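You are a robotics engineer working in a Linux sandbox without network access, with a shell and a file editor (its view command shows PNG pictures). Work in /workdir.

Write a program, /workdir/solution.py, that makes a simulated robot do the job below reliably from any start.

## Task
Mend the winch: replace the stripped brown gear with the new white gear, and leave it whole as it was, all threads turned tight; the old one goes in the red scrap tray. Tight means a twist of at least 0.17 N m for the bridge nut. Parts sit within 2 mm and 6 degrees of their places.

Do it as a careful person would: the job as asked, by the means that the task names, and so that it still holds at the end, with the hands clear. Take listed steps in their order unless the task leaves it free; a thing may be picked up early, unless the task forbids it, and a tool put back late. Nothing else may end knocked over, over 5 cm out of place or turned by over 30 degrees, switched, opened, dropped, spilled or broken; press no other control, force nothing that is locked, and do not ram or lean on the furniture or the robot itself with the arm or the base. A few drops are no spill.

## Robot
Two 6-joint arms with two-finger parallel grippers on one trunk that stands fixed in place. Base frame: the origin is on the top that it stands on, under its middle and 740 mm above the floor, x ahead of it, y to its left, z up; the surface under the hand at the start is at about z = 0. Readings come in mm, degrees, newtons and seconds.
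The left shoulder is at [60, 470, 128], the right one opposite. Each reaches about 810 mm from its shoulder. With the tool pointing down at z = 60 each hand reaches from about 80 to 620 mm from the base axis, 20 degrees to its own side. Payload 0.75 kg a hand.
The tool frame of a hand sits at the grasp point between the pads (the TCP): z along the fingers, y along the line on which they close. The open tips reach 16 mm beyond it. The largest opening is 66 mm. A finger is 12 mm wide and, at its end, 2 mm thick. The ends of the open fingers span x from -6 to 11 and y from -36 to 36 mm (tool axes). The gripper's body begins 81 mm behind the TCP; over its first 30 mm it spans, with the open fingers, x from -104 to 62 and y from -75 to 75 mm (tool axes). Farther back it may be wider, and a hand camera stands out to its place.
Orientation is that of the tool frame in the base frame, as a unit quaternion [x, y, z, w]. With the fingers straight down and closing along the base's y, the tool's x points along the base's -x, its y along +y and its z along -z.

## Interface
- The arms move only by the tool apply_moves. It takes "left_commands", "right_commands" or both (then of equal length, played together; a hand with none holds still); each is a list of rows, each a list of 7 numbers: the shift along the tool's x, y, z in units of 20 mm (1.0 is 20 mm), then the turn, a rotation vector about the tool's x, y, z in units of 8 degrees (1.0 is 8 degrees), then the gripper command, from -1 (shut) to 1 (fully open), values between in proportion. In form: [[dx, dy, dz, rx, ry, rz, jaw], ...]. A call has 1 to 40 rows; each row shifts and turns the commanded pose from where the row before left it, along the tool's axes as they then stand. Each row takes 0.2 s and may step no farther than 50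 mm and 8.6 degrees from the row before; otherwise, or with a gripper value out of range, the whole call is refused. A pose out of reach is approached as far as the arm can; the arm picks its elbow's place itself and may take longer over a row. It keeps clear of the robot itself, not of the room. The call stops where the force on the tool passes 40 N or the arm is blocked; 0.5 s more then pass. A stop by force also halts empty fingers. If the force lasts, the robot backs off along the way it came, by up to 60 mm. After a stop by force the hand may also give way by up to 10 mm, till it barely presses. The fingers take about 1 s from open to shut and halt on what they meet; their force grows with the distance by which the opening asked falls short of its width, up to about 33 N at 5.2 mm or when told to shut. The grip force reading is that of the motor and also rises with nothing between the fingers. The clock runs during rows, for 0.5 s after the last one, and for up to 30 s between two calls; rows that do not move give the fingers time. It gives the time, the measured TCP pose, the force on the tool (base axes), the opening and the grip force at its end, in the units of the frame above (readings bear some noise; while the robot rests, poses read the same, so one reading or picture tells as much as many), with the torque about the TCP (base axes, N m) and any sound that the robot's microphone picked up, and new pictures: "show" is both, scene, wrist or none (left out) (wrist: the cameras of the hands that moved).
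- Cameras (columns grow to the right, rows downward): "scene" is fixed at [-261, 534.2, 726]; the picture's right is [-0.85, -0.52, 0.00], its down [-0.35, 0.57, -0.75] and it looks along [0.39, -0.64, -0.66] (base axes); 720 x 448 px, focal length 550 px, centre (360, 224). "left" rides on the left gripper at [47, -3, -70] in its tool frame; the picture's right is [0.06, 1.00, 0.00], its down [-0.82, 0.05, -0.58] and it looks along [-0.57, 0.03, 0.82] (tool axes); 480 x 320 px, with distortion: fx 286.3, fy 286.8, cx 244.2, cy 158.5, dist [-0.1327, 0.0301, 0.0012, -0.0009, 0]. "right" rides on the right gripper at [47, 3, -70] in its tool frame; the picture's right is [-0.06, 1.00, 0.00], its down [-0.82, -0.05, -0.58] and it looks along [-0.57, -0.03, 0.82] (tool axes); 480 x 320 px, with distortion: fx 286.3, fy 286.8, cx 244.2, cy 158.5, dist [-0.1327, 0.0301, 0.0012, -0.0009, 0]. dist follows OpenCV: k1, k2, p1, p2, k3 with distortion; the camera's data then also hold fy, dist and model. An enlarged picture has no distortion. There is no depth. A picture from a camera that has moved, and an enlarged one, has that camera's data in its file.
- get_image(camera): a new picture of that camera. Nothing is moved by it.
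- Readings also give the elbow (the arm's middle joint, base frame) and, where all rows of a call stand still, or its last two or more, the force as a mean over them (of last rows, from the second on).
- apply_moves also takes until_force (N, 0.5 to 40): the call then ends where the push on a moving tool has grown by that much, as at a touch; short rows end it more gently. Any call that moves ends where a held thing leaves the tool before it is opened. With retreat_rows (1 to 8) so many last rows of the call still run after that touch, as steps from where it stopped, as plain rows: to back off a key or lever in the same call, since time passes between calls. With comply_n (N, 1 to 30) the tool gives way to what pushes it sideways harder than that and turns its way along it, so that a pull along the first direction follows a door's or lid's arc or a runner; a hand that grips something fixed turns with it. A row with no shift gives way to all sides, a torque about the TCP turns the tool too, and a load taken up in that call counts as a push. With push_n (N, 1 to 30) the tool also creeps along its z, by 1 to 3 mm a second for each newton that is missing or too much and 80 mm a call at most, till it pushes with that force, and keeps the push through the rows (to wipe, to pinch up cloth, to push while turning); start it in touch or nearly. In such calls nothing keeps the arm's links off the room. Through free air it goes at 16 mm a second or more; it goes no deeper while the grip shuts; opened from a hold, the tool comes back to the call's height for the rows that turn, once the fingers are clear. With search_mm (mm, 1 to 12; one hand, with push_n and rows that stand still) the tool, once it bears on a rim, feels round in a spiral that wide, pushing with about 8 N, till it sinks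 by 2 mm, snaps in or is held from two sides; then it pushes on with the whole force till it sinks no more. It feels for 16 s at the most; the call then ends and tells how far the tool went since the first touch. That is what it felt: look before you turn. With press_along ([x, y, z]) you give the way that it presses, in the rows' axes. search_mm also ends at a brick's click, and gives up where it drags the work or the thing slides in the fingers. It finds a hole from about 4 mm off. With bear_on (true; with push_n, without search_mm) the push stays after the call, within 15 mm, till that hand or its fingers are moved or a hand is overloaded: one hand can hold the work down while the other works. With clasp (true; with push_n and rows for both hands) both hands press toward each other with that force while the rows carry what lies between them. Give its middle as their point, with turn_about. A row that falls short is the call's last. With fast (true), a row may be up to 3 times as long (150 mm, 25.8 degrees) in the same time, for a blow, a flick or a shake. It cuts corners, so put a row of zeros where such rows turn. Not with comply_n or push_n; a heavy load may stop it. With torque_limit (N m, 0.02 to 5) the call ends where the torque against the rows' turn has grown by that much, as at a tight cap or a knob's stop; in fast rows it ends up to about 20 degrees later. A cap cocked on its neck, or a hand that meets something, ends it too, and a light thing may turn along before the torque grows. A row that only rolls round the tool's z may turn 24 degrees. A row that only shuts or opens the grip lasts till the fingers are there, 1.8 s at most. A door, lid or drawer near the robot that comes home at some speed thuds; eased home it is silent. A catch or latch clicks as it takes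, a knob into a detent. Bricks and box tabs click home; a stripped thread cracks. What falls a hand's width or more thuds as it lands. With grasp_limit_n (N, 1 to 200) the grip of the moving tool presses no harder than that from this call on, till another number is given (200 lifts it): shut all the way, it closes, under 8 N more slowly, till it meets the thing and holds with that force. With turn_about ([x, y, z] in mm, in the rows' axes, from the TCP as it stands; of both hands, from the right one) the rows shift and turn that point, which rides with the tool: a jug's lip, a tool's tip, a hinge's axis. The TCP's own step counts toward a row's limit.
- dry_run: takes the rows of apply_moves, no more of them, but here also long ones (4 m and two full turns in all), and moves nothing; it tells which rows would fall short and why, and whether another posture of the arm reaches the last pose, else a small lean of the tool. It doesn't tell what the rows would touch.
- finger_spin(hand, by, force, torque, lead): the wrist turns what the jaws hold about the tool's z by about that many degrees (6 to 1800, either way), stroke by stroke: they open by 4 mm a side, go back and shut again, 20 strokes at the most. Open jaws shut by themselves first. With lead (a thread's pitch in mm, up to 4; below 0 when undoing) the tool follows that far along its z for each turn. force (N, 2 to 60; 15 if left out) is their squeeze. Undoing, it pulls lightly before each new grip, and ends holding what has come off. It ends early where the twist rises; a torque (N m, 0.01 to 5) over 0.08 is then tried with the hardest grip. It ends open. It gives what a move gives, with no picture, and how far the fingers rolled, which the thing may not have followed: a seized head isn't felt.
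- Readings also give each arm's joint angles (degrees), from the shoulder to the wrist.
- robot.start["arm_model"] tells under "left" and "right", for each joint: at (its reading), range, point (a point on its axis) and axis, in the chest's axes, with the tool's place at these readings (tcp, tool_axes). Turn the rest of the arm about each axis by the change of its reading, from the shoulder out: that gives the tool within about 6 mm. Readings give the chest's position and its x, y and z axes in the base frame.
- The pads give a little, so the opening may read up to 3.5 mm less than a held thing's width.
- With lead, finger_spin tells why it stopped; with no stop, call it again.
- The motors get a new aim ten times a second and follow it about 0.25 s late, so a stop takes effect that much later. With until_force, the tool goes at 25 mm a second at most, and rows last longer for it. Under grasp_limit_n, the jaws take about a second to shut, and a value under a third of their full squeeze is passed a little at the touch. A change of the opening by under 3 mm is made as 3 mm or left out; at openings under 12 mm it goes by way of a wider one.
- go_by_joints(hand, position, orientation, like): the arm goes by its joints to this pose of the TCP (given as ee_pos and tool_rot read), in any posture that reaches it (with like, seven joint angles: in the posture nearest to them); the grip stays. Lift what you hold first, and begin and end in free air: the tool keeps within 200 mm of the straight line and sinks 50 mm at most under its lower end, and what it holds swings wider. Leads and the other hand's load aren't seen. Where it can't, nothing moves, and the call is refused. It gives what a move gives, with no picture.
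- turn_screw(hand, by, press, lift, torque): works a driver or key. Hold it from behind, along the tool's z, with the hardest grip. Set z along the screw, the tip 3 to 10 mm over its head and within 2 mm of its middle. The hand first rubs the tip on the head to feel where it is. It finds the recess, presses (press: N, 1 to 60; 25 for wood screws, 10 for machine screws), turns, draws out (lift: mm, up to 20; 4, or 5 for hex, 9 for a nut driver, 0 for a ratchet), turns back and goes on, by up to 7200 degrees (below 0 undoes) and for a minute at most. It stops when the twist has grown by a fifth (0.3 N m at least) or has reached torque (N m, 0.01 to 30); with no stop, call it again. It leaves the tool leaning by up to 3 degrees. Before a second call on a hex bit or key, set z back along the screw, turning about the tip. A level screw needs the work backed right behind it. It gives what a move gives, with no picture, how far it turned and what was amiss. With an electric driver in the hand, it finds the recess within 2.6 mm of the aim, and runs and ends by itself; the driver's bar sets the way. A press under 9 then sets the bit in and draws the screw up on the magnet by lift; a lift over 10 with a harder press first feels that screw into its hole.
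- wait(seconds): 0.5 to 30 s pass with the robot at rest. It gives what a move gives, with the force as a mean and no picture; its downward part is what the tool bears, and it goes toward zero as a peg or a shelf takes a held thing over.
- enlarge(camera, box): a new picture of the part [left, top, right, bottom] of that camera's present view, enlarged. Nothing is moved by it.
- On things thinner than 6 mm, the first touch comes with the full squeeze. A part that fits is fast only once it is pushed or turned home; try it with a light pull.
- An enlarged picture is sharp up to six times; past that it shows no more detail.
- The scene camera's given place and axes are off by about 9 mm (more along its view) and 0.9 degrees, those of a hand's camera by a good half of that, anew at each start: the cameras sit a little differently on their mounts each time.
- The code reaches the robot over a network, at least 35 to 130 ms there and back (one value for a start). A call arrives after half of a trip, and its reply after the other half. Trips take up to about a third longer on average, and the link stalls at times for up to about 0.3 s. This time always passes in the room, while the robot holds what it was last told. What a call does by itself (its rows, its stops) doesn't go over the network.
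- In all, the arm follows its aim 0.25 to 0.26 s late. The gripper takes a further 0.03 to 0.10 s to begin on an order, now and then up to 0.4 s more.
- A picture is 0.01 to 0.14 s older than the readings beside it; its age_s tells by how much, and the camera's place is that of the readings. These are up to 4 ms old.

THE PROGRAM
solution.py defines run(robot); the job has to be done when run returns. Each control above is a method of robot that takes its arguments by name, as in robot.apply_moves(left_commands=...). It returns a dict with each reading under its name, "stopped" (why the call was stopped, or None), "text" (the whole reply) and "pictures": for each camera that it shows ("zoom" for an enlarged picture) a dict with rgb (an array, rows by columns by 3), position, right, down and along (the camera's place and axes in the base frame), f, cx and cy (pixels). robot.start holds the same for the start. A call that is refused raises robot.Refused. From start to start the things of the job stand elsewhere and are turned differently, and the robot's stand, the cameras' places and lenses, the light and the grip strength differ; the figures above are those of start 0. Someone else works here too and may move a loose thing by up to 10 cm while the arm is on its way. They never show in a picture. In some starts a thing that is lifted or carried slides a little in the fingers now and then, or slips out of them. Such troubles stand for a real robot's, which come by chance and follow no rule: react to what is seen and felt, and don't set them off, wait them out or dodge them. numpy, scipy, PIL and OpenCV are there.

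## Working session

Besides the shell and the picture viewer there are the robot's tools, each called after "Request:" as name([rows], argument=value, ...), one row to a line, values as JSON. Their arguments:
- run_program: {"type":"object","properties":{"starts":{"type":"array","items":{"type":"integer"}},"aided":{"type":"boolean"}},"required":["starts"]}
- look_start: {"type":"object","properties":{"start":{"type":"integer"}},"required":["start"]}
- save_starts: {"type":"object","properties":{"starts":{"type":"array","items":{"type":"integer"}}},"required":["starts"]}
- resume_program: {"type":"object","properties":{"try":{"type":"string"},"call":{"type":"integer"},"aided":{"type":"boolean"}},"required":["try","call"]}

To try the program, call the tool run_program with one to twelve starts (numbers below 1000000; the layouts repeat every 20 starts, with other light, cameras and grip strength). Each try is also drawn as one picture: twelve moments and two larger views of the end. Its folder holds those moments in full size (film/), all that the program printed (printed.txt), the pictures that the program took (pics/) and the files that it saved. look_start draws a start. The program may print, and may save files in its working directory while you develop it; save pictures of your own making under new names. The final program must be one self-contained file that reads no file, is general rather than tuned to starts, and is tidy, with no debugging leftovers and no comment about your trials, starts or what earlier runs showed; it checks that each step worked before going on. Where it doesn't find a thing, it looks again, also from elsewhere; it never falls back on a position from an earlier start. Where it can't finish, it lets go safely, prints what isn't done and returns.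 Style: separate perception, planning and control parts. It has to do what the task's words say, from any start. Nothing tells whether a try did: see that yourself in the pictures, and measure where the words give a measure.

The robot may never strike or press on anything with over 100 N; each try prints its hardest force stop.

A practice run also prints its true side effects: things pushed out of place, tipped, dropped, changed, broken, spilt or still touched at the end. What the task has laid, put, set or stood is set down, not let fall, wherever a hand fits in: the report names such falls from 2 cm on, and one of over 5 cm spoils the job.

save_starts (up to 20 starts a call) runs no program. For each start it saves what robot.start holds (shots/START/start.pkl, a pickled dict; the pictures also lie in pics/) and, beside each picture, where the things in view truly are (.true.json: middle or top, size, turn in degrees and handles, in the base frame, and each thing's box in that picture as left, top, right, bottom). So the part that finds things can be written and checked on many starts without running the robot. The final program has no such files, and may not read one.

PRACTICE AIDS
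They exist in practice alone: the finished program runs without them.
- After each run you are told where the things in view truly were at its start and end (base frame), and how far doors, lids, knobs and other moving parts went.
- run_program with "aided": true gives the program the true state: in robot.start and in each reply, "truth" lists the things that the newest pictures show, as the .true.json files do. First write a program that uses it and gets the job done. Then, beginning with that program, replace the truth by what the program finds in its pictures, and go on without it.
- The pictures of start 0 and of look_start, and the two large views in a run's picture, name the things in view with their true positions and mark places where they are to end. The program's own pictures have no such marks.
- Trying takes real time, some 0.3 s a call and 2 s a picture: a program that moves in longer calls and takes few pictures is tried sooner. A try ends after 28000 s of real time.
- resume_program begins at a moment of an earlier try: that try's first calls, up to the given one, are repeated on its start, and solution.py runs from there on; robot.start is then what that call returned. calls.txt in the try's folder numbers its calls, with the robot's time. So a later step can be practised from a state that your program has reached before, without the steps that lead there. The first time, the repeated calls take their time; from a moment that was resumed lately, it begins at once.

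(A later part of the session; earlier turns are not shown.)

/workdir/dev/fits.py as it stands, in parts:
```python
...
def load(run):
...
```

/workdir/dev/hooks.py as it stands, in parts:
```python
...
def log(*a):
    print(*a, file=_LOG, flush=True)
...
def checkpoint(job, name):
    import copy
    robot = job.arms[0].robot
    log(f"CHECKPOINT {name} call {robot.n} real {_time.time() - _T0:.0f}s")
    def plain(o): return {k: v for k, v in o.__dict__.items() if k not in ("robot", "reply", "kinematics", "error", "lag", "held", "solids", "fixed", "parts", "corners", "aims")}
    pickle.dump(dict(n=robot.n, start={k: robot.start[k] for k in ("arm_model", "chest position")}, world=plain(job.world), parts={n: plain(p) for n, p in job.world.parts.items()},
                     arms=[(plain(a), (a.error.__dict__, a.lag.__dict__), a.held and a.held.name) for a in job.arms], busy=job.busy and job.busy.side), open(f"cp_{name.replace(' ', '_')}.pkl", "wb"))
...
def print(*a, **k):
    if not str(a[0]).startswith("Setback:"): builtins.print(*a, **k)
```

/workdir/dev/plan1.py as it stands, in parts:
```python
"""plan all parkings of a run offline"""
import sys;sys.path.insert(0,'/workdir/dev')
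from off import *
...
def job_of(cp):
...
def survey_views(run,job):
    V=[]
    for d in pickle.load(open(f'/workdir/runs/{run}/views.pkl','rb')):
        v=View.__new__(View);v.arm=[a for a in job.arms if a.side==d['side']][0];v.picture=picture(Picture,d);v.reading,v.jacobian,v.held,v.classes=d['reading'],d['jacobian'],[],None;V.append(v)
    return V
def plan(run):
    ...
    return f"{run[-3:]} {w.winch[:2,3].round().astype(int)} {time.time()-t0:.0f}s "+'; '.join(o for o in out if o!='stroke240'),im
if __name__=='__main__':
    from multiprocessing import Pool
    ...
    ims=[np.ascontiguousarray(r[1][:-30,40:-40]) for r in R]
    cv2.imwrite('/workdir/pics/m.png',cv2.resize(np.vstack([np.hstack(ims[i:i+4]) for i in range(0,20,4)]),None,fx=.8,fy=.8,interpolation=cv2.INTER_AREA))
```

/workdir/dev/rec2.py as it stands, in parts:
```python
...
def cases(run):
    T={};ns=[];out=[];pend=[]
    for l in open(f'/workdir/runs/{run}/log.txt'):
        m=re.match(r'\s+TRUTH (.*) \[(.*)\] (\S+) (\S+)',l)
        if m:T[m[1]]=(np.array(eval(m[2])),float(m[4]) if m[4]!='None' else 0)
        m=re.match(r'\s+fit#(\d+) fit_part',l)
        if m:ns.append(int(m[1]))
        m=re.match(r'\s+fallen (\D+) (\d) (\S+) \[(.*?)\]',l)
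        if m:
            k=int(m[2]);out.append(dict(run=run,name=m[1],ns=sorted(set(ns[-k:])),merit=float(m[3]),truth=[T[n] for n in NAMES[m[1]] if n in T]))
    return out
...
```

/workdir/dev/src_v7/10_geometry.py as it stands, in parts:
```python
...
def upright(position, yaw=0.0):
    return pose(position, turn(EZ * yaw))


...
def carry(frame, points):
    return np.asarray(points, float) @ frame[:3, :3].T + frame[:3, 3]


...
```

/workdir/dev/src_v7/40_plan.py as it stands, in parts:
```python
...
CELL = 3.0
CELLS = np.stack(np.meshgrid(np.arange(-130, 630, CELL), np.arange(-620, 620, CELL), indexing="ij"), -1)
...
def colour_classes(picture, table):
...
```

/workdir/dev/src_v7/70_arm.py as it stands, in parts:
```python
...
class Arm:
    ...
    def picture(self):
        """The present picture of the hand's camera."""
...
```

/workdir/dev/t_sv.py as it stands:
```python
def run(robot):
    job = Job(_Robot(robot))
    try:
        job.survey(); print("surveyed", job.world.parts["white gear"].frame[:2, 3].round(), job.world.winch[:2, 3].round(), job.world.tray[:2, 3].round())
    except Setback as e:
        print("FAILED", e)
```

Request:
run_program(starts=[180,181,182,183,184,185,186,187,188,189], aided=true)

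```text
start 180: the program ran to its end; ended at 73 s after 15 calls; force stops 0; side effects: none; picture: runs/042_start180/film.png
truly, at the start (base frame, mm): white gear middle [148.0, -236.0, 20.0], turned 168.0 degrees; green gear middle [135.0, -50.0, 56.0], turned -90.0 degrees; red gear middle [135.0, -90.0, 72.0], turned -90.0 degrees; bearing bridge middle [135.0, -50.0, 76.0], turned -90.0 degrees; winch drum middle [135.0, -90.0, 92.0], turned -90.0 degrees; bridge nut middle [135.0, 36.0, 87.0], turned -90.0 degrees; bridge nut middle [135.0, -136.0, 87.0], turned -90.0 degrees; stripped brown gear middle [135.0, -10.0, 51.0], turned -90.0 degrees; scrap tray top [186.0, 271.0, 4.0], turned -67.0 degrees; leaflet middle [425.0, -14.0, 133.0], turned -87.0 degrees; red scrap tray middle [186.0, 271.0, 14.0], turned -67.0 degrees
truly, at the end (base frame, mm): white gear middle [148.0, -236.0, 20.0], turned 168.0 degrees; green gear middle [135.0, -50.0, 56.0], turned -90.0 degrees; red gear middle [135.0, -90.0, 72.0], turned -90.0 degrees; bearing bridge middle [135.0, -50.0, 76.0], turned -90.0 degrees; winch drum middle [135.0, -90.0, 92.0], turned -90.0 degrees; bridge nut middle [135.0, 36.0, 87.0], turned -90.0 degrees; bridge nut middle [135.0, -136.0, 87.0], turned -90.0 degrees; stripped brown gear middle [135.0, -10.0, 51.0], turned -90.0 degrees; scrap tray top [186.0, 271.0, 4.0], turned -67.0 degrees; red scrap tray middle [186.0, 271.0, 14.0], turned -67.0 degrees; leaflet middle [425.0, -14.0, 133.0], turned -87.0 degrees
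surveyed [ 151. -243.] [137. -58.] [191. 268.]

start 181: the program ran to its end; ended at 73 s after 15 calls; force stops 0; side effects: none; picture: runs/042_start181/film.png
truly, at the start (base frame, mm): white gear middle [150.0, -312.0, 20.0], turned -54.0 degrees; green gear middle [185.0, -100.0, 56.0], turned -90.0 degrees; red gear middle [185.0, -140.0, 72.0], turned -90.0 degrees; bearing bridge middle [185.0, -100.0, 76.0], turned -90.0 degrees; winch drum middle [185.0, -140.0, 92.0], turned -90.0 degrees; bridge nut middle [185.0, -14.0, 87.0], turned -90.0 degrees; bridge nut middle [185.0, -186.0, 87.0], turned -90.0 degrees; stripped brown gear middle [185.0, -60.0, 51.0], turned -90.0 degrees; scrap tray top [360.0, 175.0, 4.0], turned -55.0 degrees; leaflet middle [453.0, -182.0, 133.0], turned -80.0 degrees; red scrap tray middle [360.0, 175.0, 14.0], turned -55.0 degrees
truly, at the end (base frame, mm): white gear middle [150.0, -312.0, 20.0], turned -54.0 degrees; green gear middle [185.0, -100.0, 56.0], turned -90.0 degrees; red gear middle [185.0, -140.0, 72.0], turned -90.0 degrees; bearing bridge middle [185.0, -100.0, 76.0], turned -90.0 degrees; winch drum middle [185.0, -140.0, 92.0], turned -90.0 degrees; bridge nut middle [185.0, -14.0, 87.0], turned -90.0 degrees; bridge nut middle [185.0, -186.0, 87.0], turned -90.0 degrees; stripped brown gear middle [185.0, -60.0, 51.0], turned -90.0 degrees; scrap tray top [360.0, 175.0, 4.0], turned -55.0 degrees; leaflet middle [453.0, -182.0, 133.0], turned -80.0 degrees; red scrap tray middle [360.0, 175.0, 14.0], turned -55.0 degrees
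surveyed [ 157. -309.] [190. -99.] [362. 175.]

start 182: the program ran to its end; ended at 74 s after 15 calls; force stops 0; side effects: none; picture: runs/042_start182/film.png
truly, at the start (base frame, mm): white gear middle [277.0, -171.0, 20.0], turned 58.0 degrees; green gear middle [185.0, 0.0, 56.0], turned -90.0 degrees; red gear middle [185.0, -40.0, 72.0], turned -90.0 degrees; bearing bridge middle [185.0, 0.0, 76.0], turned -90.0 degrees; winch drum middle [185.0, -40.0, 92.0], turned -90.0 degrees; bridge nut middle [185.0, 86.0, 87.0], turned -90.0 degrees; bridge nut middle [185.0, -86.0, 87.0], turned -90.0 degrees; stripped brown gear middle [185.0, 40.0, 51.0], turned -90.0 degrees; scrap tray top [175.0, 242.0, 4.0], turned -110.0 degrees; leaflet middle [482.0, -38.0, 133.0], turned -85.0 degrees; red scrap tray middle [175.0, 242.0, 14.0], turned -110.0 degrees
truly, at the end (base frame, mm): white gear middle [277.0, -171.0, 20.0], turned 58.0 degrees; green gear middle [185.0, 0.0, 56.0], turned -90.0 degrees; red gear middle [185.0, -40.0, 72.0], turned -90.0 degrees; bearing bridge middle [185.0, 0.0, 76.0], turned -90.0 degrees; winch drum middle [185.0, -40.0, 92.0], turned -90.0 degrees; bridge nut middle [185.0, 86.0, 87.0], turned -90.0 degrees; bridge nut middle [185.0, -86.0, 87.0], turned -90.0 degrees; stripped brown gear middle [185.0, 40.0, 51.0], turned -90.0 degrees; scrap tray top [175.0, 242.0, 4.0], turned -110.0 degrees; leaflet middle [482.0, -38.0, 133.0], turned -85.0 degrees; red scrap tray middle [175.0, 242.0, 14.0], turned -110.0 degrees
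surveyed [ 283. -174.] [192.  -1.] [182. 235.]

start 183: the program ran to its end; ended at 76 s after 15 calls; force stops 0; side effects: none; picture: runs/042_start183/film.png
truly, at the start (base frame, mm): white gear middle [265.0, -263.0, 20.0], turned 177.0 degrees; green gear middle [235.0, -50.0, 56.0], turned -90.0 degrees; red gear middle [235.0, -90.0, 72.0], turned -90.0 degrees; bearing bridge middle [235.0, -50.0, 76.0], turned -90.0 degrees; winch drum middle [235.0, -90.0, 92.0], turned -90.0 degrees; bridge nut middle [235.0, 36.0, 87.0], turned -90.0 degrees; bridge nut middle [235.0, -136.0, 87.0], turned -90.0 degrees; stripped brown gear middle [235.0, -10.0, 51.0], turned -90.0 degrees; scrap tray top [293.0, 222.0, 4.0], turned -90.0 degrees; leaflet middle [461.0, -85.0, 133.0], turned -83.0 degrees; red scrap tray middle [293.0, 222.0, 14.0], turned -90.0 degrees
truly, at the end (base frame, mm): white gear middle [265.0, -263.0, 20.0], turned 177.0 degrees; green gear middle [235.0, -50.0, 56.0], turned -90.0 degrees; red gear middle [235.0, -90.0, 72.0], turned -90.0 degrees; bearing bridge middle [235.0, -50.0, 76.0], turned -90.0 degrees; winch drum middle [235.0, -90.0, 92.0], turned -90.0 degrees; bridge nut middle [235.0, 36.0, 87.0], turned -90.0 degrees; bridge nut middle [235.0, -136.0, 87.0], turned -90.0 degrees; stripped brown gear middle [235.0, -10.0, 51.0], turned -90.0 degrees; scrap tray top [293.0, 222.0, 4.0], turned -90.0 degrees; leaflet middle [461.0, -85.0, 133.0], turned -83.0 degrees; red scrap tray middle [293.0, 222.0, 14.0], turned -90.0 degrees
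surveyed [ 265. -263.] [237. -51.] [299. 217.]

start 184: the program ran to its end; ended at 72 s after 15 calls; force stops 0; side effects: none; picture: runs/042_start184/film.png
truly, at the start (base frame, mm): white gear middle [348.0, -349.0, 20.0], turned 82.0 degrees; green gear middle [285.0, -100.0, 56.0], turned -90.0 degrees; red gear middle [285.0, -140.0, 72.0], turned -90.0 degrees; bearing bridge middle [285.0, -100.0, 76.0], turned -90.0 degrees; winch drum middle [285.0, -140.0, 92.0], turned -90.0 degrees; bridge nut middle [285.0, -14.0, 87.0], turned -90.0 degrees; bridge nut middle [285.0, -186.0, 87.0], turned -90.0 degrees; stripped brown gear middle [285.0, -60.0, 51.0], turned -90.0 degrees; scrap tray top [299.0, 144.0, 4.0], turned -87.0 degrees; leaflet middle [584.0, -159.0, 133.0], turned -83.0 degrees
truly, at the end (base frame, mm): white gear middle [348.0, -349.0, 20.0], turned 82.0 degrees; green gear middle [285.0, -100.0, 56.0], turned -90.0 degrees; red gear middle [285.0, -140.0, 72.0], turned -90.0 degrees; bearing bridge middle [285.0, -100.0, 76.0], turned -90.0 degrees; winch drum middle [285.0, -140.0, 92.0], turned -90.0 degrees; bridge nut middle [285.0, -14.0, 87.0], turned -90.0 degrees; bridge nut middle [285.0, -186.0, 87.0], turned -90.0 degrees; stripped brown gear middle [285.0, -60.0, 51.0], turned -90.0 degrees; scrap tray top [299.0, 144.0, 4.0], turned -87.0 degrees; leaflet middle [584.0, -159.0, 133.0], turned -83.0 degrees; red scrap tray middle [299.0, 144.0, 14.0], turned -87.0 degrees
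surveyed [ 353. -347.] [290. -99.] [305. 145.]

start 185: the program ran to its end; ended at 75 s after 15 calls; force stops 0; side effects: none; picture: runs/042_start185/film.png
truly, at the start (base frame, mm): white gear middle [441.0, -161.0, 20.0], turned -76.0 degrees; green gear middle [335.0, -50.0, 56.0], turned -90.0 degrees; red gear middle [335.0, -90.0, 72.0], turned -90.0 degrees; bearing bridge middle [335.0, -50.0, 76.0], turned -90.0 degrees; winch drum middle [335.0, -90.0, 92.0], turned -90.0 degrees; bridge nut middle [335.0, 36.0, 87.0], turned -90.0 degrees; bridge nut middle [335.0, -136.0, 87.0], turned -90.0 degrees; stripped brown gear middle [335.0, -10.0, 51.0], turned -90.0 degrees; scrap tray top [396.0, 258.0, 4.0], turned -88.0 degrees; red scrap tray middle [396.0, 258.0, 14.0], turned -88.0 degrees; leaflet middle [625.0, -43.0, 133.0], turned -94.0 degrees
truly, at the end (base frame, mm): white gear middle [441.0, -161.0, 20.0], turned -76.0 degrees; green gear middle [335.0, -50.0, 56.0], turned -90.0 degrees; red gear middle [335.0, -90.0, 72.0], turned -90.0 degrees; bearing bridge middle [335.0, -50.0, 76.0], turned -90.0 degrees; winch drum middle [335.0, -90.0, 92.0], turned -90.0 degrees; bridge nut middle [335.0, 36.0, 87.0], turned -90.0 degrees; bridge nut middle [335.0, -136.0, 87.0], turned -90.0 degrees; stripped brown gear middle [335.0, -10.0, 51.0], turned -90.0 degrees; scrap tray top [396.0, 258.0, 4.0], turned -88.0 degrees; leaflet middle [625.0, -43.0, 133.0], turned -94.0 degrees; red scrap tray middle [396.0, 258.0, 14.0], turned -88.0 degrees
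surveyed [ 443. -163.] [337. -51.] [398. 256.]

start 186: the program ran to its end; ended at 72 s after 15 calls; force stops 0; side effects: none; picture: runs/042_start186/film.png
truly, at the start (base frame, mm): white gear middle [1.0, -214.0, 20.0], turned 123.0 degrees; green gear middle [135.0, -100.0, 56.0], turned -90.0 degrees; red gear middle [135.0, -140.0, 72.0], turned -90.0 degrees; bearing bridge middle [135.0, -100.0, 76.0], turned -90.0 degrees; winch drum middle [135.0, -140.0, 92.0], turned -90.0 degrees; bridge nut middle [135.0, -14.0, 87.0], turned -90.0 degrees; bridge nut middle [135.0, -186.0, 87.0], turned -90.0 degrees; stripped brown gear middle [135.0, -60.0, 51.0], turned -90.0 degrees; scrap tray top [157.0, 195.0, 4.0], turned -122.0 degrees; red scrap tray middle [157.0, 195.0, 14.0], turned -122.0 degrees
truly, at the end (base frame, mm): white gear middle [1.0, -214.0, 20.0], turned 123.0 degrees; green gear middle [135.0, -100.0, 56.0], turned -90.0 degrees; red gear middle [135.0, -140.0, 72.0], turned -90.0 degrees; bearing bridge middle [135.0, -100.0, 76.0], turned -90.0 degrees; winch drum middle [135.0, -140.0, 92.0], turned -90.0 degrees; bridge nut middle [135.0, -14.0, 87.0], turned -90.0 degrees; bridge nut middle [135.0, -186.0, 87.0], turned -90.0 degrees; stripped brown gear middle [135.0, -60.0, 51.0], turned -90.0 degrees; scrap tray top [157.0, 195.0, 4.0], turned -122.0 degrees; red scrap tray middle [157.0, 195.0, 14.0], turned -122.0 degrees
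surveyed [   7. -207.] [142. -96.] [170. 196.]

start 187: the program ran to its end; ended at 75 s after 15 calls; force stops 0; side effects: none; picture: runs/042_start187/film.png
truly, at the start (base frame, mm): white gear middle [395.0, -193.0, 20.0], turned -81.0 degrees; green gear middle [285.0, -50.0, 56.0], turned -90.0 degrees; red gear middle [285.0, -90.0, 72.0], turned -90.0 degrees; bearing bridge middle [285.0, -50.0, 76.0], turned -90.0 degrees; winch drum middle [285.0, -90.0, 92.0], turned -90.0 degrees; bridge nut middle [285.0, 36.0, 87.0], turned -90.0 degrees; bridge nut middle [285.0, -136.0, 87.0], turned -90.0 degrees; stripped brown gear middle [285.0, -10.0, 51.0], turned -90.0 degrees; scrap tray top [365.0, 261.0, 4.0], turned -90.0 degrees; leaflet middle [579.0, 38.0, 133.0], turned -95.0 degrees; red scrap tray middle [365.0, 261.0, 14.0], turned -90.0 degrees
truly, at the end (base frame, mm): white gear middle [395.0, -193.0, 20.0], turned -81.0 degrees; green gear middle [285.0, -50.0, 56.0], turned -90.0 degrees; red gear middle [285.0, -90.0, 72.0], turned -90.0 degrees; bearing bridge middle [285.0, -50.0, 76.0], turned -90.0 degrees; winch drum middle [285.0, -90.0, 92.0], turned -90.0 degrees; bridge nut middle [285.0, 36.0, 87.0], turned -90.0 degrees; bridge nut middle [285.0, -136.0, 87.0], turned -90.0 degrees; stripped brown gear middle [285.0, -10.0, 51.0], turned -90.0 degrees; scrap tray top [365.0, 261.0, 4.0], turned -90.0 degrees; leaflet middle [579.0, 38.0, 133.0], turned -95.0 degrees; red scrap tray middle [365.0, 261.0, 14.0], turned -90.0 degrees
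surveyed [ 399. -194.] [288. -51.] [368. 259.]

start 188: the program ran to its end; ended at 75 s after 15 calls; force stops 0; side effects: none; picture: runs/042_start188/film.png
truly, at the start (base frame, mm): white gear middle [351.0, -141.0, 20.0], turned 80.0 degrees; green gear middle [235.0, -100.0, 56.0], turned -90.0 degrees; red gear middle [235.0, -140.0, 72.0], turned -90.0 degrees; bearing bridge middle [235.0, -100.0, 76.0], turned -90.0 degrees; winch drum middle [235.0, -140.0, 92.0], turned -90.0 degrees; bridge nut middle [235.0, -14.0, 87.0], turned -90.0 degrees; bridge nut middle [235.0, -186.0, 87.0], turned -90.0 degrees; stripped brown gear middle [235.0, -60.0, 51.0], turned -90.0 degrees; scrap tray top [231.0, 119.0, 4.0], turned 27.0 degrees; leaflet middle [510.0, -191.0, 133.0], turned -88.0 degrees; red scrap tray middle [231.0, 119.0, 14.0], turned 27.0 degrees
truly, at the end (base frame, mm): white gear middle [351.0, -141.0, 20.0], turned 80.0 degrees; green gear middle [235.0, -100.0, 56.0], turned -90.0 degrees; red gear middle [235.0, -140.0, 72.0], turned -90.0 degrees; bearing bridge middle [235.0, -100.0, 76.0], turned -90.0 degrees; winch drum middle [235.0, -140.0, 92.0], turned -90.0 degrees; bridge nut middle [235.0, -14.0, 87.0], turned -90.0 degrees; bridge nut middle [235.0, -186.0, 87.0], turned -90.0 degrees; stripped brown gear middle [235.0, -60.0, 51.0], turned -90.0 degrees; scrap tray top [231.0, 119.0, 4.0], turned 27.0 degrees; leaflet middle [510.0, -191.0, 133.0], turned -88.0 degrees; red scrap tray middle [231.0, 119.0, 14.0], turned 27.0 degrees
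surveyed [ 353. -143.] [ 235. -101.] [233. 115.]

start 189: the program ran to its end; ended at 80 s after 16 calls; force stops 0; side effects: none; picture: runs/042_start189/film.png
truly, at the start (base frame, mm): white gear middle [302.0, 43.0, 20.0], turned 116.0 degrees; green gear middle [185.0, -50.0, 56.0], turned -90.0 degrees; red gear middle [185.0, -90.0, 72.0], turned -90.0 degrees; bearing bridge middle [185.0, -50.0, 76.0], turned -90.0 degrees; winch drum middle [185.0, -90.0, 92.0], turned -90.0 degrees; bridge nut middle [185.0, 36.0, 87.0], turned -90.0 degrees; bridge nut middle [185.0, -136.0, 87.0], turned -90.0 degrees; stripped brown gear middle [185.0, -10.0, 51.0], turned -90.0 degrees; scrap tray top [96.0, 150.0, 4.0], turned 48.0 degrees; leaflet middle [470.0, -25.0, 133.0], turned -92.0 degrees; red scrap tray middle [96.0, 150.0, 14.0], turned 48.0 degrees
truly, at the end (base frame, mm): white gear middle [302.0, 43.0, 20.0], turned 116.0 degrees; green gear middle [185.0, -50.0, 56.0], turned -90.0 degrees; red gear middle [185.0, -90.0, 72.0], turned -90.0 degrees; bearing bridge middle [185.0, -50.0, 76.0], turned -90.0 degrees; winch drum middle [185.0, -90.0, 92.0], turned -90.0 degrees; bridge nut middle [185.0, 36.0, 87.0], turned -90.0 degrees; bridge nut middle [185.0, -136.0, 87.0], turned -90.0 degrees; stripped brown gear middle [185.0, -10.0, 51.0], turned -90.0 degrees; scrap tray top [96.0, 150.0, 4.0], turned 48.0 degrees; leaflet middle [470.0, -25.0, 133.0], turned -92.0 degrees; red scrap tray middle [96.0, 150.0, 14.0], turned 48.0 degrees
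surveyed [307.  38.] [190. -56.] [101. 148.]
```

Request:
run_program(starts=[170,171,172,173,174,175,176,177,178,179], aided=true)

```text
start 170: the program ran to its end; ended at 72 s after 15 calls; force stops 0; side effects: none; picture: runs/043_start170/film.png
truly, at the start (base frame, mm): white gear middle [141.0, -173.0, 20.0], turned 2.0 degrees; green gear middle [285.0, -100.0, 56.0], turned -90.0 degrees; red gear middle [285.0, -140.0, 72.0], turned -90.0 degrees; bearing bridge middle [285.0, -100.0, 76.0], turned -90.0 degrees; winch drum middle [285.0, -140.0, 92.0], turned -90.0 degrees; bridge nut middle [285.0, -14.0, 87.0], turned -90.0 degrees; bridge nut middle [285.0, -186.0, 87.0], turned -90.0 degrees; stripped brown gear middle [285.0, -60.0, 51.0], turned -90.0 degrees; scrap tray top [357.0, 138.0, 4.0], turned -77.0 degrees; red scrap tray middle [357.0, 138.0, 14.0], turned -77.0 degrees; leaflet middle [594.0, -33.0, 133.0], turned -86.0 degrees
truly, at the end (base frame, mm): white gear middle [141.0, -173.0, 20.0], turned 2.0 degrees; green gear middle [285.0, -100.0, 56.0], turned -90.0 degrees; red gear middle [285.0, -140.0, 72.0], turned -90.0 degrees; bearing bridge middle [285.0, -100.0, 76.0], turned -90.0 degrees; winch drum middle [285.0, -140.0, 92.0], turned -90.0 degrees; bridge nut middle [285.0, -14.0, 87.0], turned -90.0 degrees; bridge nut middle [285.0, -186.0, 87.0], turned -90.0 degrees; stripped brown gear middle [285.0, -60.0, 51.0], turned -90.0 degrees; scrap tray top [357.0, 138.0, 4.0], turned -77.0 degrees; red scrap tray middle [357.0, 138.0, 14.0], turned -77.0 degrees
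surveyed [ 145. -175.] [ 288. -101.] [359. 139.]

start 171: the program ran to its end; ended at 74 s after 15 calls; force stops 0; side effects: none; picture: runs/043_start171/film.png
truly, at the start (base frame, mm): white gear middle [203.0, -284.0, 20.0], turned -102.0 degrees; green gear middle [235.0, -100.0, 56.0], turned -90.0 degrees; red gear middle [235.0, -140.0, 72.0], turned -90.0 degrees; bearing bridge middle [235.0, -100.0, 76.0], turned -90.0 degrees; winch drum middle [235.0, -140.0, 92.0], turned -90.0 degrees; bridge nut middle [235.0, -14.0, 87.0], turned -90.0 degrees; bridge nut middle [235.0, -186.0, 87.0], turned -90.0 degrees; stripped brown gear middle [235.0, -60.0, 51.0], turned -90.0 degrees; scrap tray top [197.0, 200.0, 4.0], turned -117.0 degrees; leaflet middle [533.0, -46.0, 133.0], turned -85.0 degrees; red scrap tray middle [197.0, 200.0, 14.0], turned -117.0 degrees
truly, at the end (base frame, mm): white gear middle [203.0, -284.0, 20.0], turned -102.0 degrees; green gear middle [235.0, -100.0, 56.0], turned -90.0 degrees; red gear middle [235.0, -140.0, 72.0], turned -90.0 degrees; bearing bridge middle [235.0, -100.0, 76.0], turned -90.0 degrees; winch drum middle [235.0, -140.0, 92.0], turned -90.0 degrees; bridge nut middle [235.0, -14.0, 87.0], turned -90.0 degrees; bridge nut middle [235.0, -186.0, 87.0], turned -90.0 degrees; stripped brown gear middle [235.0, -60.0, 51.0], turned -90.0 degrees; scrap tray top [197.0, 200.0, 4.0], turned -117.0 degrees; red scrap tray middle [197.0, 200.0, 14.0], turned -117.0 degrees; leaflet middle [533.0, -46.0, 133.0], turned -85.0 degrees
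surveyed [ 210. -286.] [ 240. -103.] [200. 193.]

start 172: the program ran to its end; ended at 73 s after 15 calls; force stops 0; side effects: none; picture: runs/043_start172/film.png
truly, at the start (base frame, mm): white gear middle [265.0, -256.0, 20.0], turned 117.0 degrees; green gear middle [185.0, -100.0, 56.0], turned -90.0 degrees; red gear middle [185.0, -140.0, 72.0], turned -90.0 degrees; bearing bridge middle [185.0, -100.0, 76.0], turned -90.0 degrees; winch drum middle [185.0, -140.0, 92.0], turned -90.0 degrees; bridge nut middle [185.0, -14.0, 87.0], turned -90.0 degrees; bridge nut middle [185.0, -186.0, 87.0], turned -90.0 degrees; stripped brown gear middle [185.0, -60.0, 51.0], turned -90.0 degrees; scrap tray top [208.0, 156.0, 4.0], turned -66.0 degrees; leaflet middle [486.0, -111.0, 133.0], turned -89.0 degrees; red scrap tray middle [208.0, 156.0, 14.0], turned -66.0 degrees
truly, at the end (base frame, mm): white gear middle [265.0, -256.0, 20.0], turned 117.0 degrees; green gear middle [185.0, -100.0, 56.0], turned -90.0 degrees; red gear middle [185.0, -140.0, 72.0], turned -90.0 degrees; bearing bridge middle [185.0, -100.0, 76.0], turned -90.0 degrees; winch drum middle [185.0, -140.0, 92.0], turned -90.0 degrees; bridge nut middle [185.0, -14.0, 87.0], turned -90.0 degrees; bridge nut middle [185.0, -186.0, 87.0], turned -90.0 degrees; stripped brown gear middle [185.0, -60.0, 51.0], turned -90.0 degrees; scrap tray top [208.0, 156.0, 4.0], turned -66.0 degrees; leaflet middle [486.0, -111.0, 133.0], turned -89.0 degrees; red scrap tray middle [208.0, 156.0, 14.0], turned -66.0 degrees
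surveyed [ 271. -250.] [189. -93.] [206. 160.]

start 173: the program ran to its end; ended at 75 s after 15 calls; force stops 0; side effects: none; picture: runs/043_start173/film.png
truly, at the start (base frame, mm): white gear middle [452.0, -165.0, 20.0], turned -132.0 degrees; green gear middle [335.0, -50.0, 56.0], turned -90.0 degrees; red gear middle [335.0, -90.0, 72.0], turned -90.0 degrees; bearing bridge middle [335.0, -50.0, 76.0], turned -90.0 degrees; winch drum middle [335.0, -90.0, 92.0], turned -90.0 degrees; bridge nut middle [335.0, 36.0, 87.0], turned -90.0 degrees; bridge nut middle [335.0, -136.0, 87.0], turned -90.0 degrees; stripped brown gear middle [335.0, -10.0, 51.0], turned -90.0 degrees; scrap tray top [366.0, 213.0, 4.0], turned -54.0 degrees; red scrap tray middle [366.0, 213.0, 14.0], turned -54.0 degrees; leaflet middle [652.0, -124.0, 133.0], turned -91.0 degrees
truly, at the end (base frame, mm): white gear middle [452.0, -165.0, 20.0], turned -132.0 degrees; green gear middle [335.0, -50.0, 56.0], turned -90.0 degrees; red gear middle [335.0, -90.0, 72.0], turned -90.0 degrees; bearing bridge middle [335.0, -50.0, 76.0], turned -90.0 degrees; winch drum middle [335.0, -90.0, 92.0], turned -90.0 degrees; bridge nut middle [335.0, 36.0, 87.0], turned -90.0 degrees; bridge nut middle [335.0, -136.0, 87.0], turned -90.0 degrees; stripped brown gear middle [335.0, -10.0, 51.0], turned -90.0 degrees; scrap tray top [366.0, 213.0, 4.0], turned -54.0 degrees; leaflet middle [652.0, -124.0, 133.0], turned -91.0 degrees; red scrap tray middle [366.0, 213.0, 14.0], turned -54.0 degrees
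surveyed [ 457. -166.] [337. -51.] [368. 211.]

start 174: the program ran to its end; ended at 75 s after 15 calls; force stops 0; side effects: none; picture: runs/043_start174/film.png
truly, at the start (base frame, mm): white gear middle [271.0, -280.0, 20.0], turned -133.0 degrees; green gear middle [285.0, -50.0, 56.0], turned -90.0 degrees; red gear middle [285.0, -90.0, 72.0], turned -90.0 degrees; bearing bridge middle [285.0, -50.0, 76.0], turned -90.0 degrees; winch drum middle [285.0, -90.0, 92.0], turned -90.0 degrees; bridge nut middle [285.0, 36.0, 87.0], turned -90.0 degrees; bridge nut middle [285.0, -136.0, 87.0], turned -90.0 degrees; stripped brown gear middle [285.0, -10.0, 51.0], turned -90.0 degrees; scrap tray top [348.0, 245.0, 4.0], turned -61.0 degrees; leaflet middle [575.0, -54.0, 133.0], turned -95.0 degrees; red scrap tray middle [348.0, 245.0, 14.0], turned -61.0 degrees
truly, at the end (base frame, mm): white gear middle [271.0, -280.0, 20.0], turned -133.0 degrees; green gear middle [285.0, -50.0, 56.0], turned -90.0 degrees; red gear middle [285.0, -90.0, 72.0], turned -90.0 degrees; bearing bridge middle [285.0, -50.0, 76.0], turned -90.0 degrees; winch drum middle [285.0, -90.0, 92.0], turned -90.0 degrees; bridge nut middle [285.0, 36.0, 87.0], turned -90.0 degrees; bridge nut middle [285.0, -136.0, 87.0], turned -90.0 degrees; stripped brown gear middle [285.0, -10.0, 51.0], turned -90.0 degrees; scrap tray top [348.0, 245.0, 4.0], turned -61.0 degrees; red scrap tray middle [348.0, 245.0, 14.0], turned -61.0 degrees; leaflet middle [575.0, -54.0, 133.0], turned -95.0 degrees
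surveyed [ 267. -279.] [286. -50.] [356. 241.]

start 175: the program ran to its end; ended at 73 s after 15 calls; force stops 0; side effects: none; picture: runs/043_start175/film.png
truly, at the start (base frame, mm): white gear middle [182.0, -267.0, 20.0], turned -52.0 degrees; green gear middle [135.0, -50.0, 56.0], turned -90.0 degrees; red gear middle [135.0, -90.0, 72.0], turned -90.0 degrees; bearing bridge middle [135.0, -50.0, 76.0], turned -90.0 degrees; winch drum middle [135.0, -90.0, 92.0], turned -90.0 degrees; bridge nut middle [135.0, 36.0, 87.0], turned -90.0 degrees; bridge nut middle [135.0, -136.0, 87.0], turned -90.0 degrees; stripped brown gear middle [135.0, -10.0, 51.0], turned -90.0 degrees; scrap tray top [158.0, 204.0, 4.0], turned -89.0 degrees; leaflet middle [446.0, 28.0, 133.0], turned -92.0 degrees; red scrap tray middle [158.0, 204.0, 14.0], turned -89.0 degrees
truly, at the end (base frame, mm): white gear middle [182.0, -267.0, 20.0], turned -52.0 degrees; green gear middle [135.0, -50.0, 56.0], turned -90.0 degrees; red gear middle [135.0, -90.0, 72.0], turned -90.0 degrees; bearing bridge middle [135.0, -50.0, 76.0], turned -90.0 degrees; winch drum middle [135.0, -90.0, 92.0], turned -90.0 degrees; bridge nut middle [135.0, 36.0, 87.0], turned -90.0 degrees; bridge nut middle [135.0, -136.0, 87.0], turned -90.0 degrees; stripped brown gear middle [135.0, -10.0, 51.0], turned -90.0 degrees; scrap tray top [158.0, 204.0, 4.0], turned -89.0 degrees; red scrap tray middle [158.0, 204.0, 14.0], turned -89.0 degrees; leaflet middle [446.0, 28.0, 133.0], turned -92.0 degrees
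surveyed [ 186. -267.] [138. -52.] [161. 202.]

start 176: the program ran to its end; ended at 72 s after 15 calls; force stops 0; side effects: none; picture: runs/043_start176/film.png
truly, at the start (base frame, mm): white gear middle [110.0, -223.0, 20.0], turned 72.0 degrees; green gear middle [135.0, -50.0, 56.0], turned -90.0 degrees; red gear middle [135.0, -90.0, 72.0], turned -90.0 degrees; bearing bridge middle [135.0, -50.0, 76.0], turned -90.0 degrees; winch drum middle [135.0, -90.0, 92.0], turned -90.0 degrees; bridge nut middle [135.0, 36.0, 87.0], turned -90.0 degrees; bridge nut middle [135.0, -136.0, 87.0], turned -90.0 degrees; stripped brown gear middle [135.0, -10.0, 51.0], turned -90.0 degrees; scrap tray top [169.0, 261.0, 4.0], turned -92.0 degrees; leaflet middle [436.0, -109.0, 133.0], turned -94.0 degrees; red scrap tray middle [169.0, 261.0, 14.0], turned -92.0 degrees
truly, at the end (base frame, mm): white gear middle [110.0, -223.0, 20.0], turned 72.0 degrees; green gear middle [135.0, -50.0, 56.0], turned -90.0 degrees; red gear middle [135.0, -90.0, 72.0], turned -90.0 degrees; bearing bridge middle [135.0, -50.0, 76.0], turned -90.0 degrees; winch drum middle [135.0, -90.0, 92.0], turned -90.0 degrees; bridge nut middle [135.0, 36.0, 87.0], turned -90.0 degrees; bridge nut middle [135.0, -136.0, 87.0], turned -90.0 degrees; stripped brown gear middle [135.0, -10.0, 51.0], turned -90.0 degrees; scrap tray top [169.0, 261.0, 4.0], turned -92.0 degrees; leaflet middle [436.0, -109.0, 133.0], turned -94.0 degrees; red scrap tray middle [169.0, 261.0, 14.0], turned -92.0 degrees
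surveyed [ 116. -227.] [140. -55.] [173. 259.]

start 177: the program ran to its end; ended at 75 s after 15 calls; force stops 0; side effects: none; picture: runs/043_start177/film.png
truly, at the start (base frame, mm): white gear middle [266.0, -226.0, 20.0], turned -58.0 degrees; green gear middle [235.0, -50.0, 56.0], turned -90.0 degrees; red gear middle [235.0, -90.0, 72.0], turned -90.0 degrees; bearing bridge middle [235.0, -50.0, 76.0], turned -90.0 degrees; winch drum middle [235.0, -90.0, 92.0], turned -90.0 degrees; bridge nut middle [235.0, 36.0, 87.0], turned -90.0 degrees; bridge nut middle [235.0, -136.0, 87.0], turned -90.0 degrees; stripped brown gear middle [235.0, -10.0, 51.0], turned -90.0 degrees; scrap tray top [218.0, 261.0, 4.0], turned -76.0 degrees; leaflet middle [541.0, -100.0, 133.0], turned -95.0 degrees; red scrap tray middle [218.0, 261.0, 14.0], turned -76.0 degrees
truly, at the end (base frame, mm): white gear middle [266.0, -226.0, 20.0], turned -58.0 degrees; green gear middle [235.0, -50.0, 56.0], turned -90.0 degrees; red gear middle [235.0, -90.0, 72.0], turned -90.0 degrees; bearing bridge middle [235.0, -50.0, 76.0], turned -90.0 degrees; winch drum middle [235.0, -90.0, 92.0], turned -90.0 degrees; bridge nut middle [235.0, 36.0, 87.0], turned -90.0 degrees; bridge nut middle [235.0, -136.0, 87.0], turned -90.0 degrees; stripped brown gear middle [235.0, -10.0, 51.0], turned -90.0 degrees; scrap tray top [218.0, 261.0, 4.0], turned -76.0 degrees; leaflet middle [541.0, -100.0, 133.0], turned -95.0 degrees; red scrap tray middle [218.0, 261.0, 14.0], turned -76.0 degrees
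surveyed [ 270. -223.] [236. -49.] [215. 259.]

start 178: the program ran to its end; ended at 76 s after 15 calls; force stops 0; side effects: none; picture: runs/043_start178/film.png
truly, at the start (base frame, mm): white gear middle [350.0, -294.0, 20.0], turned -92.0 degrees; green gear middle [235.0, -50.0, 56.0], turned -90.0 degrees; red gear middle [235.0, -90.0, 72.0], turned -90.0 degrees; bearing bridge middle [235.0, -50.0, 76.0], turned -90.0 degrees; winch drum middle [235.0, -90.0, 92.0], turned -90.0 degrees; bridge nut middle [235.0, 36.0, 87.0], turned -90.0 degrees; bridge nut middle [235.0, -136.0, 87.0], turned -90.0 degrees; stripped brown gear middle [235.0, -10.0, 51.0], turned -90.0 degrees; scrap tray top [246.0, 280.0, 4.0], turned -111.0 degrees; leaflet middle [519.0, -33.0, 133.0], turned -85.0 degrees; red scrap tray middle [246.0, 280.0, 14.0], turned -111.0 degrees
truly, at the end (base frame, mm): white gear middle [350.0, -294.0, 20.0], turned -92.0 degrees; green gear middle [235.0, -50.0, 56.0], turned -90.0 degrees; red gear middle [235.0, -90.0, 72.0], turned -90.0 degrees; bearing bridge middle [235.0, -50.0, 76.0], turned -90.0 degrees; winch drum middle [235.0, -90.0, 92.0], turned -90.0 degrees; bridge nut middle [235.0, 36.0, 87.0], turned -90.0 degrees; bridge nut middle [235.0, -136.0, 87.0], turned -90.0 degrees; stripped brown gear middle [235.0, -10.0, 51.0], turned -90.0 degrees; scrap tray top [246.0, 280.0, 4.0], turned -111.0 degrees; leaflet middle [519.0, -33.0, 133.0], turned -85.0 degrees; red scrap tray middle [246.0, 280.0, 14.0], turned -111.0 degrees
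surveyed [ 352. -295.] [237. -50.] [251. 277.]

start 179: the program ran to its end; ended at 75 s after 15 calls; force stops 0; side effects: none; picture: runs/043_start179/film.png
truly, at the start (base frame, mm): white gear middle [371.0, -199.0, 20.0], turned 101.0 degrees; green gear middle [235.0, 0.0, 56.0], turned -90.0 degrees; red gear middle [235.0, -40.0, 72.0], turned -90.0 degrees; bearing bridge middle [235.0, 0.0, 76.0], turned -90.0 degrees; winch drum middle [235.0, -40.0, 92.0], turned -90.0 degrees; bridge nut middle [235.0, 86.0, 87.0], turned -90.0 degrees; bridge nut middle [235.0, -86.0, 87.0], turned -90.0 degrees; stripped brown gear middle [235.0, 40.0, 51.0], turned -90.0 degrees; leaflet middle [554.0, 16.0, 133.0], turned -89.0 degrees; red scrap tray middle [227.0, 298.0, 14.0], turned -99.0 degrees
truly, at the end (base frame, mm): white gear middle [371.0, -199.0, 20.0], turned 101.0 degrees; green gear middle [235.0, 0.0, 56.0], turned -90.0 degrees; red gear middle [235.0, -40.0, 72.0], turned -90.0 degrees; bearing bridge middle [235.0, 0.0, 76.0], turned -90.0 degrees; winch drum middle [235.0, -40.0, 92.0], turned -90.0 degrees; bridge nut middle [235.0, 86.0, 87.0], turned -90.0 degrees; bridge nut middle [235.0, -86.0, 87.0], turned -90.0 degrees; stripped brown gear middle [235.0, 40.0, 51.0], turned -90.0 degrees; scrap tray top [227.0, 298.0, 4.0], turned -99.0 degrees; leaflet middle [554.0, 16.0, 133.0], turned -89.0 degrees; red scrap tray middle [227.0, 298.0, 14.0], turned -99.0 degrees
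surveyed [ 373. -198.] [239.   4.] [233. 277.]
```

```bash
cd /workdir; grep -h '"leaflet"' -A12 shots/0/pics/*scene*.true.json 2>/dev/null | tr -d ' \n' | cut -c1-300; echo; cat > /tmp/mp.py <<'E'
import sys;sys.path.insert(0,'/workdir/dev')
from plan1 import *
import re
def one(run):
    text,im=plan(run)
    im=np.ascontiguousarray(im)
    m=re.findall(r'TRUTH leaflet \[(.*?)\] (\S+)',open(f'/workdir/runs/{run}/log.txt').read())
    if m:
        c=np.array(eval(m[0][0]));F=upright([c[0],c[1],0],float(m[0][1]))
        pts=carry(F,[(x,y,0) for x,y in((-190,-60),(190,-60),(190,60),(-190,60))])
        px=np.c_[(CELLS[-1,-1,1]-pts[:,1])/CELL,(CELLS[-1,-1,0]-pts[:,0])/CELL].astype(np.int32)
        cv2.polylines(im,[px],True,(255,255,255),1)
    cv2.putText(im,run[-3:],(45,210),0,0.6,(255,255,255),1)
    return text,im
if __name__=='__main__':
    from multiprocessing import Pool
    runs=[r.split('/')[-1] for r in sorted(glob.glob('/workdir/runs/043*'))+sorted(glob.glob('/workdir/runs/042*'))]
    R=Pool(2).map(one,runs)
    for r in R:print(r[0])
    ims=[np.ascontiguousarray(r[1][:-30,10:-10]) for r in R]
    cv2.imwrite('/workdir/pics/m.png',cv2.resize(np.vstack([np.hstack(ims[i:i+4]) for i in range(0,20,4)]),None,fx=.9,fy=.9,interpolation=cv2.INTER_AREA))
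E
python3 /tmp/mp.py
```

```text
{"time_s":0.0,"things":[{"name":"whitegear","centre":[149.0,-236.0,20.0],"size":[59.0,59.0,40.0],"yaw":168.0,"tilt":0,"foot_top_z":[0.0,40.0],"box":[375,196,401,223]},{"name":"greengear","centre":[135.0,-50.0,56.0],"size":[59.0,59.0,30.0],"yaw":-90.0,"tilt":0,"foot_top_z":[41.0,71.0],"box":[336,246,

170 [ 288 -101] 7s H brown [185, 1] s487 c0
171 [ 240 -103] 7s H brown [146, 28] s505 c0
172 [189 -93] 6s 
173 [337 -51] 7s H brown [224, 1] s499 c0
174 [286 -50] 6s 
175 [138 -52] 6s 
176 [140 -55] 7s 
177 [236 -49] 6s 
178 [237 -50] 7s 
179 [239   4] 6s 
180 [137 -58] 7s 
181 [190 -99] 7s H brown [134, 64] s539 c0
182 [192  -1] 7s 
183 [237 -51] 6s 
184 [290 -99] 7s H brown [188, 1] s488 c0
185 [337 -51] 7s H brown [224, 1] s499 c0
186 [142 -96] 6s 
187 [288 -51] 6s 
188 [ 235 -101] 7s H brown [146, 7] s485 c0; !grasp white gear 18
189 [190 -56] 6s 
```

View /workdir/pics/m.png

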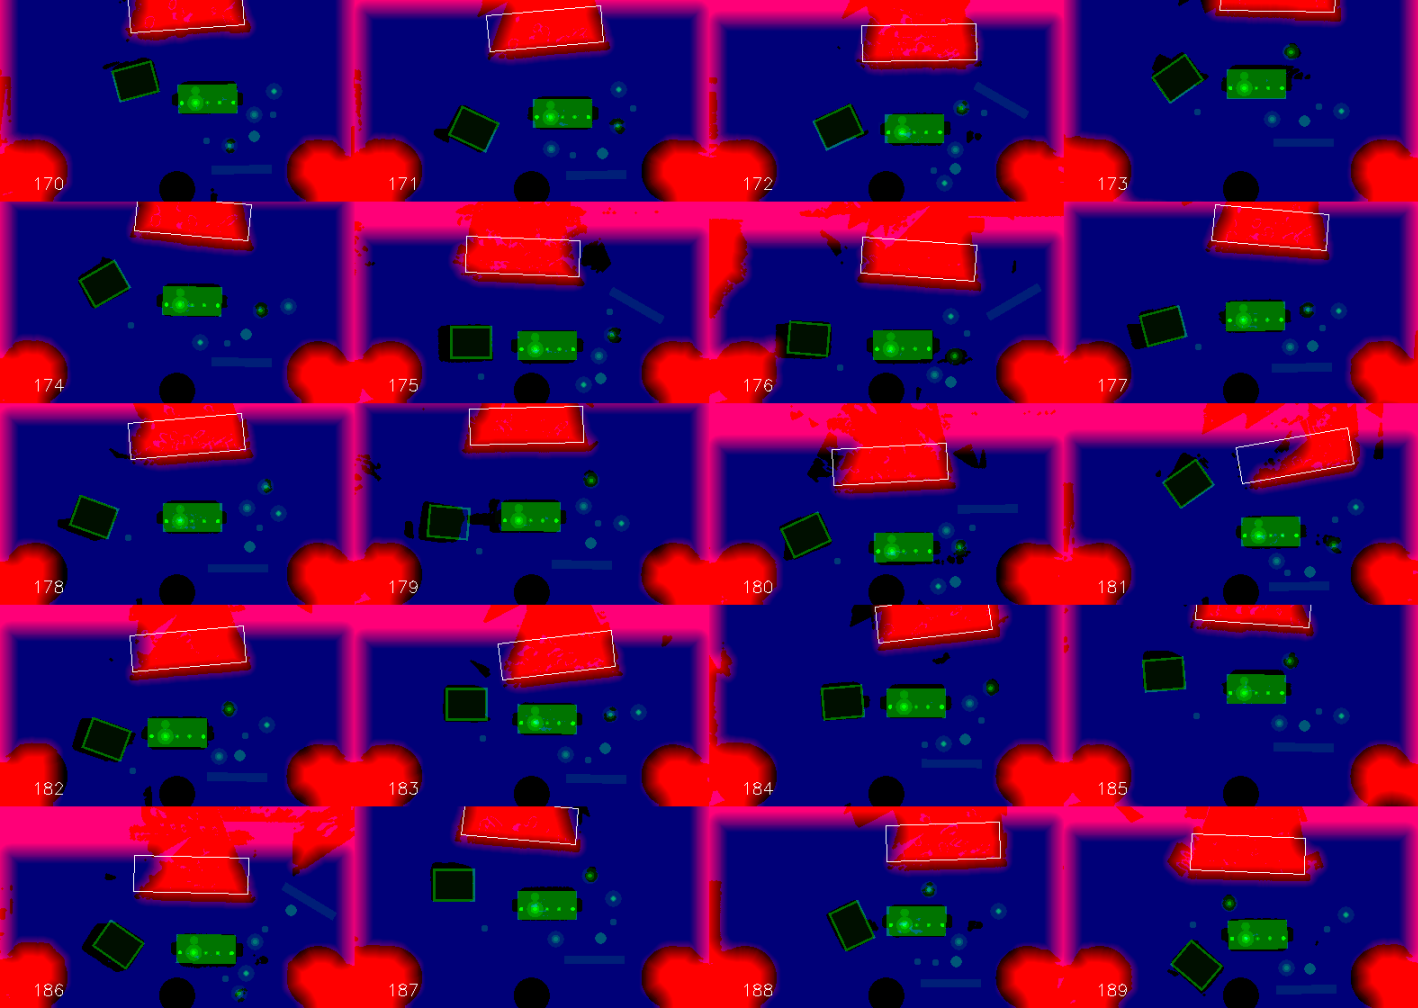

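```bash
cd /workdir; python3 -c "
import json,glob
d=json.load(open(glob.glob('shots/0/pics/*scene*.true.json')[0]))
print([t for t in d['things'] if t['name']=='leaflet'])"; cat > /tmp/mp2.py <<'E'
import sys;sys.path.insert(0,'/workdir/dev')
from plan1 import *
run=sys.argv[1]
job=job_of(checkpoint(run,'survey'));V=survey_views(run,job);ims=[]
for v in V:
    c=colour_classes(v.picture,v.arm.table_tone)['table']
    im=v.picture.rgb.astype(np.uint8)[...,::-1].copy();im[c]=im[c]//2+np.array([100,0,0],np.uint8);ims.append(im)
cv2.imwrite('/workdir/pics/m.png',cv2.resize(np.vstack([np.hstack(ims[:4]),np.hstack(ims[4:8])]),None,fx=.75,fy=.75,interpolation=cv2.INTER_AREA))
E
python3 /tmp/mp2.py 042_start181
```

```text
[{'name': 'leaflet', 'centre': [425.0, -14.0, 133.0], 'size': [420.0, 193.0, 265.0], 'yaw': -87.0, 'tilt': 0, 'foot_top_z': [0.0, 265.0], 'box': [59, 58, 309, 316]}]
```

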